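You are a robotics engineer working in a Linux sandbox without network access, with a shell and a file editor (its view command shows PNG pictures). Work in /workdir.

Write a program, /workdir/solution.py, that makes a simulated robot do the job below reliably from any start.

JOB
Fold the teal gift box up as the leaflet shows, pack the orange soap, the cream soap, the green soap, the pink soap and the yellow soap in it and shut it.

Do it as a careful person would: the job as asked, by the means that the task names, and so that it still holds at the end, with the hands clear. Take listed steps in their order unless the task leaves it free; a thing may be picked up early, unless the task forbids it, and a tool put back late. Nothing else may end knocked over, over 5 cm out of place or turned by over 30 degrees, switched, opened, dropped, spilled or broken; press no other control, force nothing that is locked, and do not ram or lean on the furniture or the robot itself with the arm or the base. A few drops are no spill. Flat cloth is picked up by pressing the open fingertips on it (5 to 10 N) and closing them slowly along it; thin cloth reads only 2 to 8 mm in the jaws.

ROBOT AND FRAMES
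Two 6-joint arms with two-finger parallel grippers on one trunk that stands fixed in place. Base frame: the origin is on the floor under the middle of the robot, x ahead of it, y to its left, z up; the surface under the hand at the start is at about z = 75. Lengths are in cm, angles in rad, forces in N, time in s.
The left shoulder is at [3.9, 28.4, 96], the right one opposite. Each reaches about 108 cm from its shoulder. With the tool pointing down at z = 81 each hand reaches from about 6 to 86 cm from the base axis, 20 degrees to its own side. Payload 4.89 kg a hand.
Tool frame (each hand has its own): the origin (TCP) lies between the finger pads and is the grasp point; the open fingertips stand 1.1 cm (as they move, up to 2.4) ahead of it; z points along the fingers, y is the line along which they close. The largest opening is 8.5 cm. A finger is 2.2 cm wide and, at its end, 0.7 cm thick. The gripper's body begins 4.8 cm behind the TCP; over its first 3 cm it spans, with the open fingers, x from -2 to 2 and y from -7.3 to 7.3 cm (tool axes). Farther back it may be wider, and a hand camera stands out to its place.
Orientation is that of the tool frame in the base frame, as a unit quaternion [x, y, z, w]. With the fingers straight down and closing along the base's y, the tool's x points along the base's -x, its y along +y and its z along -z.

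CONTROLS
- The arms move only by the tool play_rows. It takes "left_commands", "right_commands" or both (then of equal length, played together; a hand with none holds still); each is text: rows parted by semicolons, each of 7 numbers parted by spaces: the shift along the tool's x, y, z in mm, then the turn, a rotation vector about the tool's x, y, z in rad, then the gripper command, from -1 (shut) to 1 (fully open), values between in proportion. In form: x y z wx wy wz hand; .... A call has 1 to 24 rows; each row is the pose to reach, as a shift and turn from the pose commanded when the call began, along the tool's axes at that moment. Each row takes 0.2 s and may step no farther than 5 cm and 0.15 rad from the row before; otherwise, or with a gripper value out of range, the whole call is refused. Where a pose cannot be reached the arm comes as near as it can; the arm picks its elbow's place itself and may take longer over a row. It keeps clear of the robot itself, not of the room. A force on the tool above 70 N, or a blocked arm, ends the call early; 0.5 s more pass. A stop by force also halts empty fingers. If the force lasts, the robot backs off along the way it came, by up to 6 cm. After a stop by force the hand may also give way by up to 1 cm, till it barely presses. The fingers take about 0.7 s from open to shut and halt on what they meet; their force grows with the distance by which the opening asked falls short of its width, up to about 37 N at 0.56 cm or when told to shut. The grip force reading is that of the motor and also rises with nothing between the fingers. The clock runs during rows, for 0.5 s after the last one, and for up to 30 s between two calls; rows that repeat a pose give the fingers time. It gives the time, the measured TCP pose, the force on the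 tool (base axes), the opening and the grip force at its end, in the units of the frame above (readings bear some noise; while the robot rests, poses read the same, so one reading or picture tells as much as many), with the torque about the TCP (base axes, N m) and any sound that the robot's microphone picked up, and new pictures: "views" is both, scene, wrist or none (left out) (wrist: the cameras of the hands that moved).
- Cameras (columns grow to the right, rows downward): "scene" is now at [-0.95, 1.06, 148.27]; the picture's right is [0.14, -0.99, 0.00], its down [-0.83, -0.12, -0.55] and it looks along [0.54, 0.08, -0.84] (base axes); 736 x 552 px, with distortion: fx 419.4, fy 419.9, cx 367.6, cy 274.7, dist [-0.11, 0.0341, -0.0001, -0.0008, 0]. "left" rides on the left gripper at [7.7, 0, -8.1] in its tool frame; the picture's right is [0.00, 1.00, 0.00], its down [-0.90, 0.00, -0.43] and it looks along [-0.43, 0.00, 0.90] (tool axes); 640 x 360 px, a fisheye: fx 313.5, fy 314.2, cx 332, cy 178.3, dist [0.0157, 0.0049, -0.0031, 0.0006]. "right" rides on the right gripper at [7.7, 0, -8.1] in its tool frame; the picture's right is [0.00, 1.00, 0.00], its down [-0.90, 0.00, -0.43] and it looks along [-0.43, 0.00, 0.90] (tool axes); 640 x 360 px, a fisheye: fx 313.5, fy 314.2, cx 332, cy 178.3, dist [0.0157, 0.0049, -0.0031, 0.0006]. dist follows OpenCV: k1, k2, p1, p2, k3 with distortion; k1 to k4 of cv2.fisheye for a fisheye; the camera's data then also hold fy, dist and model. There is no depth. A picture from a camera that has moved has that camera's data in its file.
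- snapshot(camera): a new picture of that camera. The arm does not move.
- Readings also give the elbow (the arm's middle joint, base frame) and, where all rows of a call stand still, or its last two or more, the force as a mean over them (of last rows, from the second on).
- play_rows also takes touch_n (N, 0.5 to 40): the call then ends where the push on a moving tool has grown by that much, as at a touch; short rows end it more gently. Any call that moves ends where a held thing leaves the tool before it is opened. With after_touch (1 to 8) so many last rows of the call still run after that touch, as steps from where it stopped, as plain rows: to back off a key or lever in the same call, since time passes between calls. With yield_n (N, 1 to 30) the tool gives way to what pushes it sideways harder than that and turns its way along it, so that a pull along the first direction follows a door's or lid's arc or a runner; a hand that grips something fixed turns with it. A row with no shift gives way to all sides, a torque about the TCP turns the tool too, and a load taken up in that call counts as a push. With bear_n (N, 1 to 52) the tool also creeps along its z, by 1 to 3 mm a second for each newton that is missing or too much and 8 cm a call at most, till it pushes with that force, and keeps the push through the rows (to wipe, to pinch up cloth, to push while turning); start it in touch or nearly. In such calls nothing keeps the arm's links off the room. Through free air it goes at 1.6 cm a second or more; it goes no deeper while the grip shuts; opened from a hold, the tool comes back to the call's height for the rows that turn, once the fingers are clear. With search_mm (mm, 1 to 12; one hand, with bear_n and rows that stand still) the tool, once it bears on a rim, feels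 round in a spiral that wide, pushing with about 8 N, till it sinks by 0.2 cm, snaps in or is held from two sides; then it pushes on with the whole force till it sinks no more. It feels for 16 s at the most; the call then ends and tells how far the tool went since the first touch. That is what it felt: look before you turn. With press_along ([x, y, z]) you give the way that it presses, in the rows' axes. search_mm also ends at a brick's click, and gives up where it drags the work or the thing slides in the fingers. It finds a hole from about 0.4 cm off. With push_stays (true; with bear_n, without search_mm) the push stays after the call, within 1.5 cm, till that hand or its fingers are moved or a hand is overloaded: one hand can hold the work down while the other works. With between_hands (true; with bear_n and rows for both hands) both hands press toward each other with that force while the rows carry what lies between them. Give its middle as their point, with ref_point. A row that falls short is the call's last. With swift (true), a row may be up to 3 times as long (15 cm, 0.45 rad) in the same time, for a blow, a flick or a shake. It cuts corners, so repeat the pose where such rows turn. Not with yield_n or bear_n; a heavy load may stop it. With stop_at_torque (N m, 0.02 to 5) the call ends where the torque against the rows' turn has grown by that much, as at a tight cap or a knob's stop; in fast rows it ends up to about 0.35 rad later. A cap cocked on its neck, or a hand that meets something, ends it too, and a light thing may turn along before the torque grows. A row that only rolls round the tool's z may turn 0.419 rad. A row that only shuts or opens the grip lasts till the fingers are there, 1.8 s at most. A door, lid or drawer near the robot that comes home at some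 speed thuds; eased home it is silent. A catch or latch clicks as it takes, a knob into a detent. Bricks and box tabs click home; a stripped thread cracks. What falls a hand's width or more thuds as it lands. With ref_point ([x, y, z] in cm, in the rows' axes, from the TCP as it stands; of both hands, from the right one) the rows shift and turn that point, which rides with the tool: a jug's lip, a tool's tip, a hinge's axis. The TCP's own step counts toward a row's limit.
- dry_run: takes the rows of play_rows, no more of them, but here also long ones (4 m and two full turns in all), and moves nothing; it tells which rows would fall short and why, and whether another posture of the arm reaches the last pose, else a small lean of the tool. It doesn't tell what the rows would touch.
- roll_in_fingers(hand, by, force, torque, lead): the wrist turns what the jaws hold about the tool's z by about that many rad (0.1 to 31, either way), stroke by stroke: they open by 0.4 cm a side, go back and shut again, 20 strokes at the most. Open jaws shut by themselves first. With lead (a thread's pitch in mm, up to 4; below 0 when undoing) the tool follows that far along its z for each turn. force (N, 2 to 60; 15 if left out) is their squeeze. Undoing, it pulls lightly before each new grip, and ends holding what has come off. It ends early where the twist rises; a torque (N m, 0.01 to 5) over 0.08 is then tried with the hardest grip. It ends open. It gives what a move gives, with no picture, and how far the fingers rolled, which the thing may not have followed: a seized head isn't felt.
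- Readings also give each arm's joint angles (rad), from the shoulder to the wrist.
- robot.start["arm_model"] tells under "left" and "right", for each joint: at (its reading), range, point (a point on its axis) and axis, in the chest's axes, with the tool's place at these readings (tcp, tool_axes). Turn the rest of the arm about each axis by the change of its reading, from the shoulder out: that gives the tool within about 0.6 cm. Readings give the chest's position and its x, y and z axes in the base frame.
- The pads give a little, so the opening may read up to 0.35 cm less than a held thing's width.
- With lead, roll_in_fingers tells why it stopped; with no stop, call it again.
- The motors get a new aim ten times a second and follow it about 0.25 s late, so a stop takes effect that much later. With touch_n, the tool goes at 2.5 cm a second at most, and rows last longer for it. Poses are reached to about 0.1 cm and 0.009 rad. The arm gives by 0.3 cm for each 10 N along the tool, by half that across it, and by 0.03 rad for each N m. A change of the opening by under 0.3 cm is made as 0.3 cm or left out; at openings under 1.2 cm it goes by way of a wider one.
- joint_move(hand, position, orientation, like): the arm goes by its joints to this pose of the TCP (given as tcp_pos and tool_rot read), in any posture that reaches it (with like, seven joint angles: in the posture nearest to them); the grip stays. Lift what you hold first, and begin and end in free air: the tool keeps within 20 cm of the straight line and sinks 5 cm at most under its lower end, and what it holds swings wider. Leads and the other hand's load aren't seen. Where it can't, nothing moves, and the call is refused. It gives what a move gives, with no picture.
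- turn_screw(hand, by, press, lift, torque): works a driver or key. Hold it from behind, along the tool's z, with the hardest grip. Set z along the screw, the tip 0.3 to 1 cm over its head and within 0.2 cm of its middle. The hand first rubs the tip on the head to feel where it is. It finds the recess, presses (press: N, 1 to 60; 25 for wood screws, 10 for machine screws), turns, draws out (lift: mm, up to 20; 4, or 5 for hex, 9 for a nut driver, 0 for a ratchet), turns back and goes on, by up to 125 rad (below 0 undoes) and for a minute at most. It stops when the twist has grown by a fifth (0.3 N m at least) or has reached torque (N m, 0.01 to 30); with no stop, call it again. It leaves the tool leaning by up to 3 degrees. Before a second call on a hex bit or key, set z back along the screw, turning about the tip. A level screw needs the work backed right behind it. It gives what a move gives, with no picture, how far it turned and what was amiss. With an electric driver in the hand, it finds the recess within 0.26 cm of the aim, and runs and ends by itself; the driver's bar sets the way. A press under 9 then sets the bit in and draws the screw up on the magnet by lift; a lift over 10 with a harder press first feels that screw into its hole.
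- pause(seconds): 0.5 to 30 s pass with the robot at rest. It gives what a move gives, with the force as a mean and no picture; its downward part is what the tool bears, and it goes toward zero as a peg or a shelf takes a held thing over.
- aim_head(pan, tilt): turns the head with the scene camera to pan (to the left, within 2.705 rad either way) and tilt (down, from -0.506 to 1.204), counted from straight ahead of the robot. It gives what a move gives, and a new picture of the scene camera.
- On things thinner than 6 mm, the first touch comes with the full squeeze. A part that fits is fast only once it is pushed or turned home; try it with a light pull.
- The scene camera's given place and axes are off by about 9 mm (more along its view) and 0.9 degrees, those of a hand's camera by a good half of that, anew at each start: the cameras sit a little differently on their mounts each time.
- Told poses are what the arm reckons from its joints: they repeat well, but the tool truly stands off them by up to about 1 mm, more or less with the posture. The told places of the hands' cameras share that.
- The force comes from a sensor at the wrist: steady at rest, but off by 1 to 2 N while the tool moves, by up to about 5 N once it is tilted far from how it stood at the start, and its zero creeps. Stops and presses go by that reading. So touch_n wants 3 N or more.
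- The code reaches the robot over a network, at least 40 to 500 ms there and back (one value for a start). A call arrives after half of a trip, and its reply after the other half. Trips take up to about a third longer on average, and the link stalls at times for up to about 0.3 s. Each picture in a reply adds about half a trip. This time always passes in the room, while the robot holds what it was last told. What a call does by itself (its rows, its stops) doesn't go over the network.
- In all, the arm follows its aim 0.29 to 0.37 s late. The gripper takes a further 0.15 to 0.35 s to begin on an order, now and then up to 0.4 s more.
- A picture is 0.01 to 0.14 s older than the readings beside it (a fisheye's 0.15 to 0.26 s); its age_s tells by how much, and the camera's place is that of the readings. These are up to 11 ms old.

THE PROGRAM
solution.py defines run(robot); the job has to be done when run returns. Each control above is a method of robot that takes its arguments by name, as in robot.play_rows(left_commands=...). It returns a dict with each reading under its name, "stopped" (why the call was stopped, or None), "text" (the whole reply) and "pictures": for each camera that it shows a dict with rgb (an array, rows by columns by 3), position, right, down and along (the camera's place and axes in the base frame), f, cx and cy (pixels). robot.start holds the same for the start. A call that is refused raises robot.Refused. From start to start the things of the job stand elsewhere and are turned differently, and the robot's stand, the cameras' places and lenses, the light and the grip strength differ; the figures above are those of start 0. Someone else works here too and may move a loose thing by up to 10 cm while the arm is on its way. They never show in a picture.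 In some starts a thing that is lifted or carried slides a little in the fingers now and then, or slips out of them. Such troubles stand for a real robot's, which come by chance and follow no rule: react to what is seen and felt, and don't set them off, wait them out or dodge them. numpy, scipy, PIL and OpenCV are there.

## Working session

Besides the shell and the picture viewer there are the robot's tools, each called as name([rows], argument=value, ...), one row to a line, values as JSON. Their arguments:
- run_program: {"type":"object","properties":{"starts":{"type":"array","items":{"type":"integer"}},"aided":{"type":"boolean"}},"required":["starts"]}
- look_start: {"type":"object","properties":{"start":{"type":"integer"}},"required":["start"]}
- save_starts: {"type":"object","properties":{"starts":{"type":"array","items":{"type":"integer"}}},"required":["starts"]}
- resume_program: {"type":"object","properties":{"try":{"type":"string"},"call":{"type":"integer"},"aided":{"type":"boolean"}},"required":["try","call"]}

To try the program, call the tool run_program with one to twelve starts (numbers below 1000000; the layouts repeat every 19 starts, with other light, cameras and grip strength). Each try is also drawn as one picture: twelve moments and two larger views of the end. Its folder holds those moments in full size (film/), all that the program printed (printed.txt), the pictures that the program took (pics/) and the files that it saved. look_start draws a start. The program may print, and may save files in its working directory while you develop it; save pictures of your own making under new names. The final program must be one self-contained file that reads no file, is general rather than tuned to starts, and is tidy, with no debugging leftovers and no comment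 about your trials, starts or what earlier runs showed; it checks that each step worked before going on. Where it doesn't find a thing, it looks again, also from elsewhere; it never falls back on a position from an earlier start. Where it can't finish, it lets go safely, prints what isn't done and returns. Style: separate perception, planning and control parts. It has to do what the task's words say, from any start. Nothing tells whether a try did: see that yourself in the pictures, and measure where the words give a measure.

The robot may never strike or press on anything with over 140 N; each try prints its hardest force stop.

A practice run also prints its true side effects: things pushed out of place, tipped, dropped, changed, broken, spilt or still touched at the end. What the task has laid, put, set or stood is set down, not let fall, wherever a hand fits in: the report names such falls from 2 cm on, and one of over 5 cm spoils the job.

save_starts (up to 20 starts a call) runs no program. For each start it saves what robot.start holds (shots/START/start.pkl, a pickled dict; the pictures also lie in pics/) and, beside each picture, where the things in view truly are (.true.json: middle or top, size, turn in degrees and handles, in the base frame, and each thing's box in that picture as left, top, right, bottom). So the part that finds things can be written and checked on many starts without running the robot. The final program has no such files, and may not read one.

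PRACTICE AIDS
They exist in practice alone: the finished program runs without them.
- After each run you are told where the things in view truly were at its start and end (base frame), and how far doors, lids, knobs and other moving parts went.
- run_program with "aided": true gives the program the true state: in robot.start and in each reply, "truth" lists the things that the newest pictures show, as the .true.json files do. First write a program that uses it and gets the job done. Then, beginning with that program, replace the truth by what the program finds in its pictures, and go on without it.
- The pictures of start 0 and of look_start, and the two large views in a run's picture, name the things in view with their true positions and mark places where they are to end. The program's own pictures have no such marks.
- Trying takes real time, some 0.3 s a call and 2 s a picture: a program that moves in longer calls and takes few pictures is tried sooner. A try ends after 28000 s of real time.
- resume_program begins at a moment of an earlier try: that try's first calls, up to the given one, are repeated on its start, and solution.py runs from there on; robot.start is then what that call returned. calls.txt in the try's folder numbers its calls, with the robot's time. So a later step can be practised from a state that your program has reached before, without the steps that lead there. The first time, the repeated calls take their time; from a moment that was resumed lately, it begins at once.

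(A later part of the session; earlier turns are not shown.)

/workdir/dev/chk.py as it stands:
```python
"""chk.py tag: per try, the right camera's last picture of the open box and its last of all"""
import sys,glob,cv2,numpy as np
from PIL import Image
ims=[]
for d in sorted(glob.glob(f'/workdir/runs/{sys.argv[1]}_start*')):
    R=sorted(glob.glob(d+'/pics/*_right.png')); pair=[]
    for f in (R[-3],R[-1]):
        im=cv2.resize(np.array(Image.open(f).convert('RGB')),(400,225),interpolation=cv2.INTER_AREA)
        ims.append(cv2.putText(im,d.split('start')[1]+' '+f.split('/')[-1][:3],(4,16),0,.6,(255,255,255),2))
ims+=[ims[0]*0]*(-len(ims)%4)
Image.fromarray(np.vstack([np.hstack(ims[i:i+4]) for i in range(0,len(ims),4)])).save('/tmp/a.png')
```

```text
truly, at the end (base frame, cm): teal gift box inside top [43.3, 22.5, 75.3], turned -101.0 degrees; teal gift box right lid wing middle [41.4, 12.4, 77.8], turned to 87.7 degrees (shut 90.0, open 0.0); teal gift box right side middle [41.0, 12.0, 77.6], turned to 89.5 degrees (shut 90.0, open 0.0); teal gift box left side middle [45.1, 33.0, 77.6], turned to 89.4 degrees (shut 90.0, open 0.0); teal gift box left lid wing middle [45.3, 32.5, 77.8], turned to 87.7 degrees (shut 90.0, open 0.0); teal gift box wall top middle [35.4, 24.0, 80.0], turned to 87.1 degrees (shut 90.0, open 0.0); teal gift box lid middle [43.6, 22.4, 79.6], turned to 92.5 degrees (shut 90.0, open 0.0); teal gift box front wall middle [35.1, 24.1, 77.6], turned to 89.4 degrees (shut 90.0, open 0.0); teal gift box inner wall middle [35.8, 23.9, 77.6], turned to 92.0 degrees (shut 90.0, open 0.0); teal gift box lid flap middle [36.1, 23.9, 77.3], turned to 87.7 degrees (shut 90.0, open 0.0); teal gift box back wall middle [51.1, 20.9, 77.6], turned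 to 90.0 degrees (shut 90.0, open 0.0); soap board middle [56.9, -10.2, 75.4], turned 80.0 degrees; gift box leaflet middle [67.6, 57.7, 88.3], turned -92.0 degrees
truly, parts that move: clothes peg jaw turns from 0 (shut) to 18 (open) degrees: -0 at the start, -0 to -0 on the way, -0 at the end; clothes peg jaw turns from 0 (shut) to 18 (open) degrees: -0 at the start, -0 to -0 on the way, -0 at the end; clothes peg jaw turns from 0 (shut) to 18 (open) degrees: -0 at the start, -0 to -0 on the way, -0 at the end; clothes peg jaw turns from 0 (shut) to 18 (open) degrees: -0 at the start, -0 to -0 on the way, -0 at the end; clothes peg jaw turns from 0 (shut) to 18 (open) degrees: -0 at the start, -0 to -0 on the way, -0 at the end; clothes peg jaw turns from 0 (shut) to 18 (open) degrees: -0 at the start, -0 to -0 on the way, -0 at the end; clothes peg jaw turns from 0 (shut) to 18 (open) degrees: -0 at the start, -0 to -0 on the way, -0 at the end; teal gift box back wall turns from 90 (shut) to 0 (open) degrees: -0 at the start, -0.3 to 90.5 on the way, 90 at the end
The box is folded, packed and shut.

start 87: the program ran to its end; ended at 964 s after 384 calls; force stops 0; side effects: none; picture: runs/064_start87/film.png
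truly, at the start (base frame, cm): teal gift box middle [43.7, 25.0, 75.1], turned -63.0 degrees; orange soap middle [56.4, -4.2, 76.8], turned 179.0 degrees; teal gift box inside top [43.9, 25.1, 75.3], turned -63.0 degrees; cream soap middle [46.2, -7.5, 76.8], turned 172.0 degrees; green soap middle [55.9, -12.2, 76.8], turned 174.0 degrees; pink soap middle [45.7, -15.5, 76.8], turned -179.0 degrees; yellow soap middle [55.4, -20.1, 76.8], turned 177.0 degrees; clothes peg middle [63.2, -42.8, 86.0], turned -89.0 degrees; clothes peg jaw middle [62.1, -42.8, 86.0], turned to -0.0 degrees (shut 0.0, open 18.0); clothes peg middle [59.3, -42.9, 86.0], turned -91.0 degrees; clothes peg jaw middle [58.3, -43.0, 86.0], turned to -0.0 degrees (shut 0.0, open 18.0); clothes peg middle [54.9, -42.9, 86.0], turned -92.0 degrees; clothes peg jaw middle [53.8, -42.9, 86.0], turned to -0.0 degrees (shut 0.0, open 18.0); clothes peg middle [51.1, -42.9, 86.0], turned -89.0 degrees; clothes peg jaw middle [50.0, -42.9, 86.0], turned to -0.0 degrees (shut 0.0, open 18.0); clothes peg jaw middle [63.3, -51.6, 86.0], turned to -0.0 degrees (shut 0.0, open 18.0)
truly, at the end (base frame, cm): teal gift box inside top [46.0, 28.7, 75.3], turned -110.0 degrees; teal gift box right lid wing middle [42.5, 19.0, 77.8], turned to 87.8 degrees (shut 90.0, open 0.0); teal gift box right side middle [42.1, 18.8, 77.6], turned to 89.5 degrees (shut 90.0, open 0.0); teal gift box left side middle [49.5, 38.8, 77.6], turned to 89.5 degrees (shut 90.0, open 0.0); teal gift box left lid wing middle [49.6, 38.3, 77.8], turned to 87.8 degrees (shut 90.0, open 0.0); teal gift box wall top middle [38.4, 31.5, 80.0], turned to 87.8 degrees (shut 90.0, open 0.0); teal gift box lid middle [46.2, 28.6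, 79.6], turned to 92.0 degrees (shut 90.0, open 0.0); teal gift box front wall middle [38.1, 31.6, 77.6], turned to 89.4 degrees (shut 90.0, open 0.0); teal gift box inner wall middle [38.8, 31.3, 77.6], turned to 91.4 degrees (shut 90.0, open 0.0); teal gift box lid flap middle [39.1, 31.2, 77.3], turned to 88.3 degrees (shut 90.0, open 0.0); teal gift box back wall middle [53.5, 26.0, 77.6], turned to 90.5 degrees (shut 90.0, open 0.0); soap board middle [50.9, -11.8, 75.4], turned 176.0 degrees; gift box leaflet middle [76.7, 62.9, 88.3], turned -75.0 degrees
truly, parts that move: clothes peg jaw turns from 0 (shut) to 18 (open) degrees: -0 at the start, -0 to -0 on the way, -0 at the end; clothes peg jaw turns from 0 (shut) to 18 (open) degrees: -0 at the start, -0 to -0 on the way, -0 at the end; clothes peg jaw turns from 0 (shut) to 18 (open) degrees: -0 at the start, -0 to -0 on the way, -0 at the end; clothes peg jaw turns from 0 (shut) to 18 (open) degrees: -0 at the start, -0 to -0 on the way, -0 at the end; clothes peg jaw turns from 0 (shut) to 18 (open) degrees: -0 at the start, -0 to -0 on the way, -0 at the end; clothes peg jaw turns from 0 (shut) to 18 (open) degrees: -0 at the start, -0 to -0 on the way, -0 at the end; clothes peg jaw turns from 0 (shut) to 18 (open) degrees: -0 at the start, -0 to -0 on the way, -0 at the end; teal gift box back wall turns from 90 (shut) to 0 (open) degrees: -0 at the start, -0.8 to 90.6 on the way, 90.5 at the end
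The box is folded, packed and shut.

start 94: the program ran to its end; ended at 1068 s after 422 calls; force stops 0; side effects: none; picture: runs/064_start94/film.png
truly, at the start (base frame, cm): teal gift box middle [38.7, 21.8, 75.1], turned -92.0 degrees; orange soap middle [50.4, -22.7, 76.8], turned 44.0 degrees; teal gift box inside top [38.9, 21.8, 75.3], turned -92.0 degrees; cream soap middle [55.3, -13.1, 76.8], turned 37.0 degrees; green soap middle [45.1, -16.7, 76.8], turned 39.0 degrees; pink soap middle [50.0, -7.1, 76.8], turned 46.0 degrees; yellow soap middle [39.9, -10.7, 76.8], turned 42.0 degrees; teal gift box back wall middle [49.3, 21.5, 75.1], turned to -0.0 degrees (shut 90.0, open 0.0); teal gift box lid middle [59.3, 21.2, 75.1], turned to 0.0 degrees (shut 90.0, open 0.0); clothes peg middle [58.2, -47.8, 86.0], turned -89.0 degrees; clothes peg jaw middle [57.1, -47.8, 86.0], turned to -0.0 degrees (shut 0.0, open 18.0); clothes peg middle [54.3, -47.9, 86.0], turned -91.0 degrees; teal gift box right back ear middle [48.8, 8.4, 75.1], turned to 0.0 degrees (shut 90.0, open 0.0); teal gift box right lid wing middle [59.2, 9.1, 75.1], turned to 0.0 degrees (shut 90.0, open 0.0); clothes peg jaw middle [53.3, -48.0, 86.0], turned to -0.0 degrees (shut 0.0, open 18.0); soap board middle [48.9, -13.4, 75.4], turned 41.0 degrees
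truly, at the end (base frame, cm): teal gift box inside top [46.2, 15.1, 75.3], turned -102.0 degrees; teal gift box right lid wing middle [44.2, 5.0, 77.8], turned to 87.8 degrees (shut 90.0, open 0.0); teal gift box right side middle [43.9, 4.6, 77.6], turned to 89.6 degrees (shut 90.0, open 0.0); teal gift box left side middle [48.2, 25.5, 77.6], turned to 89.5 degrees (shut 90.0, open 0.0); teal gift box left lid wing middle [48.3, 25.1, 77.8], turned to 87.7 degrees (shut 90.0, open 0.0); teal gift box wall top middle [38.4, 16.7, 79.9], turned to 90.6 degrees (shut 90.0, open 0.0); teal gift box lid middle [46.5, 15.0, 79.6], turned to 92.0 degrees (shut 90.0, open 0.0); teal gift box front wall middle [38.0, 16.7, 77.6], turned to 89.4 degrees (shut 90.0, open 0.0); teal gift box inner wall middle [38.7, 16.6, 77.6], turned to 88.6 degrees (shut 90.0, open 0.0); teal gift box lid flap middle [39.1, 16.5, 77.3], turned to 88.3 degrees (shut 90.0, open 0.0); teal gift box back wall middle [54.0, 13.5, 77.6], turned to 90.5 degrees (shut 90.0, open 0.0); soap board middle [48.9, -14.0, 75.4], turned 41.0 degrees; gift box leaflet middle [63.4, 57.9, 88.3], turned -92.0 degrees
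truly, parts that move: teal gift box back wall turns from 90 (shut) to 0 (open) degrees: -0 at the start, -0.3 to 90.5 on the way, 90.5 at the end; teal gift box lid turns from 90 (shut) to 0 (open) degrees: 0 at the start, -3 to 92 on the way, 92 at the end; clothes peg jaw turns from 0 (shut) to 18 (open) degrees: -0 at the start, -0 to -0 on the way, -0 at the end; teal gift box right back ear turns from 90 (shut) to 0 (open) degrees: 0 at the start, -26.9 to 152.5 on the way, 90.7 at the end; teal gift box right lid wing turns from 90 (shut) to 0 (open) degrees: 0 at the start, 0 to 92.2 on the way, 87.8 at the end; clothes peg jaw turns from 0 (shut) to 18 (open) degrees: -0 at the start, -0 to -0 on the way, -0 at the end; clothes peg jaw turns from 0 (shut) to 18 (open) degrees: -0 at the start, -0 to -0 on the way, -0 at the end; clothes peg jaw turns from 0 (shut) to 18 (open) degrees: -0 at the start, -0 to -0 on the way, -0 at the end
The box is folded, packed and shut.
```

```bash
cd /workdir/dev; ls ../runs/064_start67; sed -n '418,476p' ../runs/064_start67/calls.txt | cut -c1-200; cat replay.py; cat rs.sh
```

```text
calls.txt
film
film.png
pics
printed.txt
solution.py
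418 1092.0 s play_rows
419 1092.7 s snapshot
420 1093.8 s snapshot
421 1097.0 s play_rows
422 1099.1 s play_rows
423 1099.9 s snapshot
424 1100.8 s snapshot
425 1108.3 s play_rows
426 1110.7 s play_rows
427 1112.3 s play_rows
428 1114.8 s play_rows
429 1116.6 s play_rows
430 1119.0 s play_rows
431 1121.2 s play_rows
432 1125.8 s play_rows
433 1127.3 s play_rows
434 1128.9 s play_rows
435 1130.5 s play_rows
436 1132.0 s play_rows
437 1134.4 s play_rows
438 1138.8 s play_rows
439 1139.5 s snapshot
440 1140.4 s snapshot
441 1147.9 s play_rows
442 1149.7 s play_rows
443 1150.4 s snapshot
444 1151.3 s snapshot
445 1158.4 s play_rows
446 1160.8 s play_rows
447 1162.3 s play_rows
448 1164.9 s play_rows
449 1166.7 s play_rows
450 1169.0 s play_rows
451 1171.2 s play_rows
452 1175.8 s play_rows
453 1177.3 s play_rows
454 1178.9 s play_rows
455 1180.5 s play_rows
456 1182.0 s play_rows
457 1184.4 s play_rows
458 1188.8 s play_rows
459 1189.5 s snapshot
460 1190.4 s snapshot
461 1198.6 s play_rows
462 1200.4 s play_rows
463 1201.1 s snapshot
464 1202.0 s snapshot
465 1209.8 s play_rows
466 1212.1 s play_rows
467 1213.7 s play_rows
468 1216.3 s play_rows
469 1218.0 s play_rows
470 1220.4 s play_rows
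471 1222.6 s play_rows
472 1227.1 s play_rows
473 1228.7 s play_rows
474 1230.3 s play_rows
475 1231.8 s play_rows
476 1233.4 s play_rows
"""Development only: records replies, and feeds them back when a try is resumed."""
import time, sys, pickle, os, json, atexit
class Rec:
    def __init__(s,robot):
        s._r=robot; s.Refused=robot.Refused; s.log=[]; s.spent={}; s.pre=[]; s.start=robot.start
        if robot.start.get('time',1)!=0.0 and os.path.exists('/workdir/dev/resume.json'):
            j=json.load(open('/workdir/dev/resume.json'))
            d=pickle.load(open('/workdir/'+j['try']+'/log.pkl','rb'))
            s.start=d['start']; s.pre=d['log'][:j['call']]; s.out=sys.stdout; sys.stdout=open(os.devnull,'w')
    def replaying(s): return len(s.log)<len(s.pre)
    def save(s): pickle.dump({'start':s.start,'log':s.log,'looks':getattr(s,'looks',[])},open('log.pkl','wb'))
    def __getattr__(s,name):
        def call(**kw):
            i=len(s.log)
            if i<len(s.pre):
                n,k,r=s.pre[i]
                if n!=name or k!=kw: print(file=s.out,end=' ');s.out.write('!! differs %d '%(i+1)) and 0 and print('!! replay differs at call',i+1,name,n)
                if i+1==len(s.pre): sys.stdout=s.out; print('==== resumed after call',i+1)
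            else:
                t=time.time()
                try: r=getattr(s._r,name)(**kw); s.spent[name]=s.spent.get(name,0)+time.time()-t
                except s.Refused as e: r=('refused',str(e))
            s.log.append((name,kw,r))
            if isinstance(r,tuple): raise s.Refused(r[1])
            return r
        return call
#!/bin/bash
echo "{\"try\":\"runs/$1\",\"call\":$2}" > /workdir/dev/resume.json
```

View /workdir/runs/064_start67/film.png

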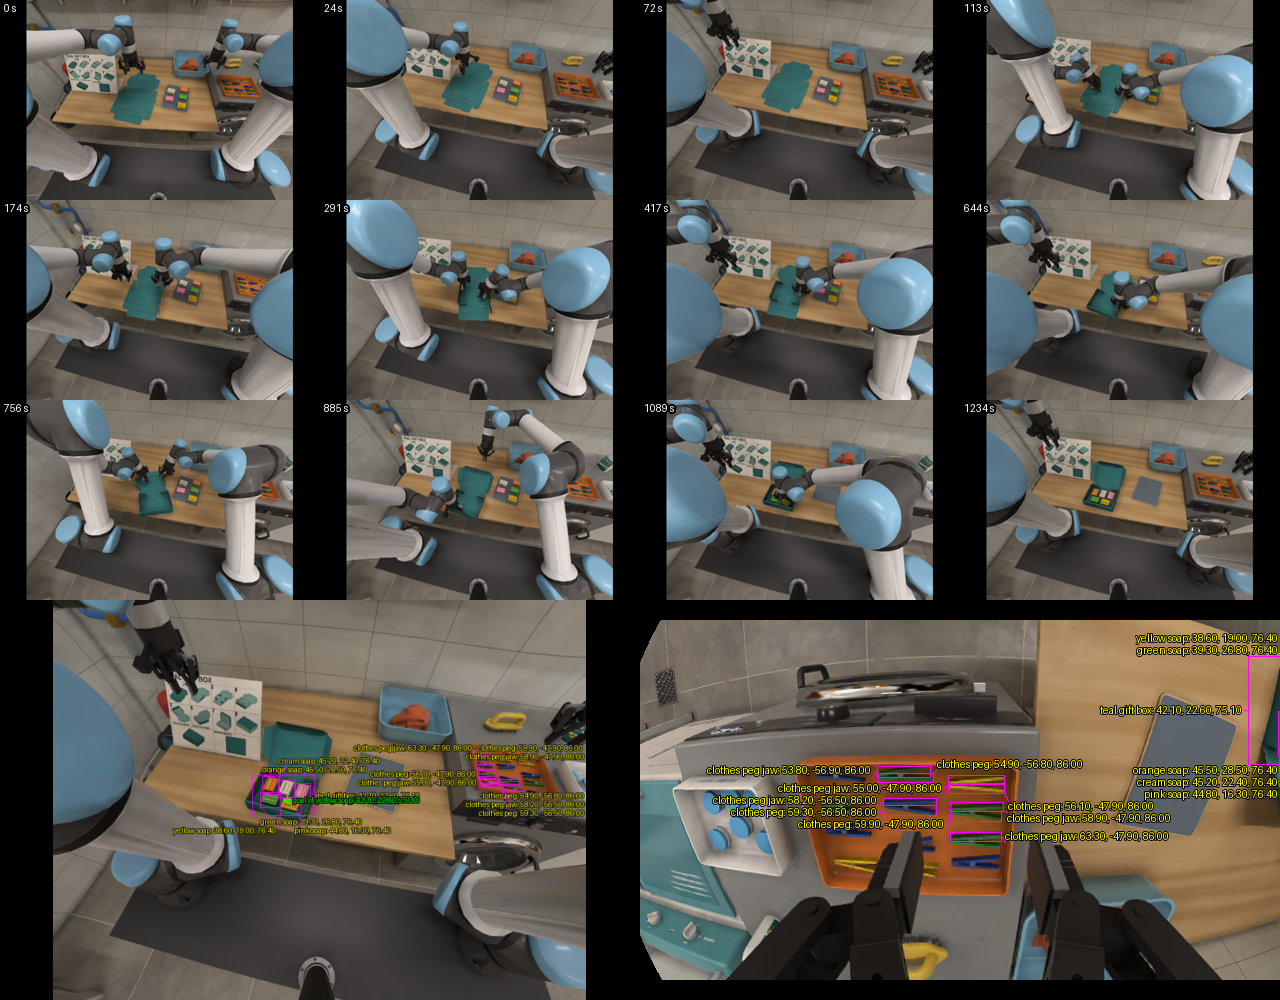

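```bash
cd /workdir; ls; cmp solution.py /tmp/solution_063.py && echo same; cd dev; ls; python3 chk.py 064
```

```text
dev
pics
runs
shots
solution.py
src
start0
same
__pycache__
an.py
build.py
cam.py
chk.py
colors.py
ctl.py
ed.py
exp.py
exp2.py
faults.json
fl.py
lg.py
lint.py
lk.py
maps.py
mock.py
mont.py
pv.py
reg.py
replay.py
rs.sh
seq1.py
seq2.py
seq3.py
seq4.py
seq5.py
seq6.py
seq7.py
shim.py
sol.py
sp.py
st.py
t1.py
t10.py
t11.py
t12.py
t13.py
t14.py
t15.py
t16.py
t17.py
t18.py
t19.py
t2.py
t20.py
t3.py
t4.py
t5.py
t6.py
t7.py
t8.py
t9.py
vis.py
wb.py
```

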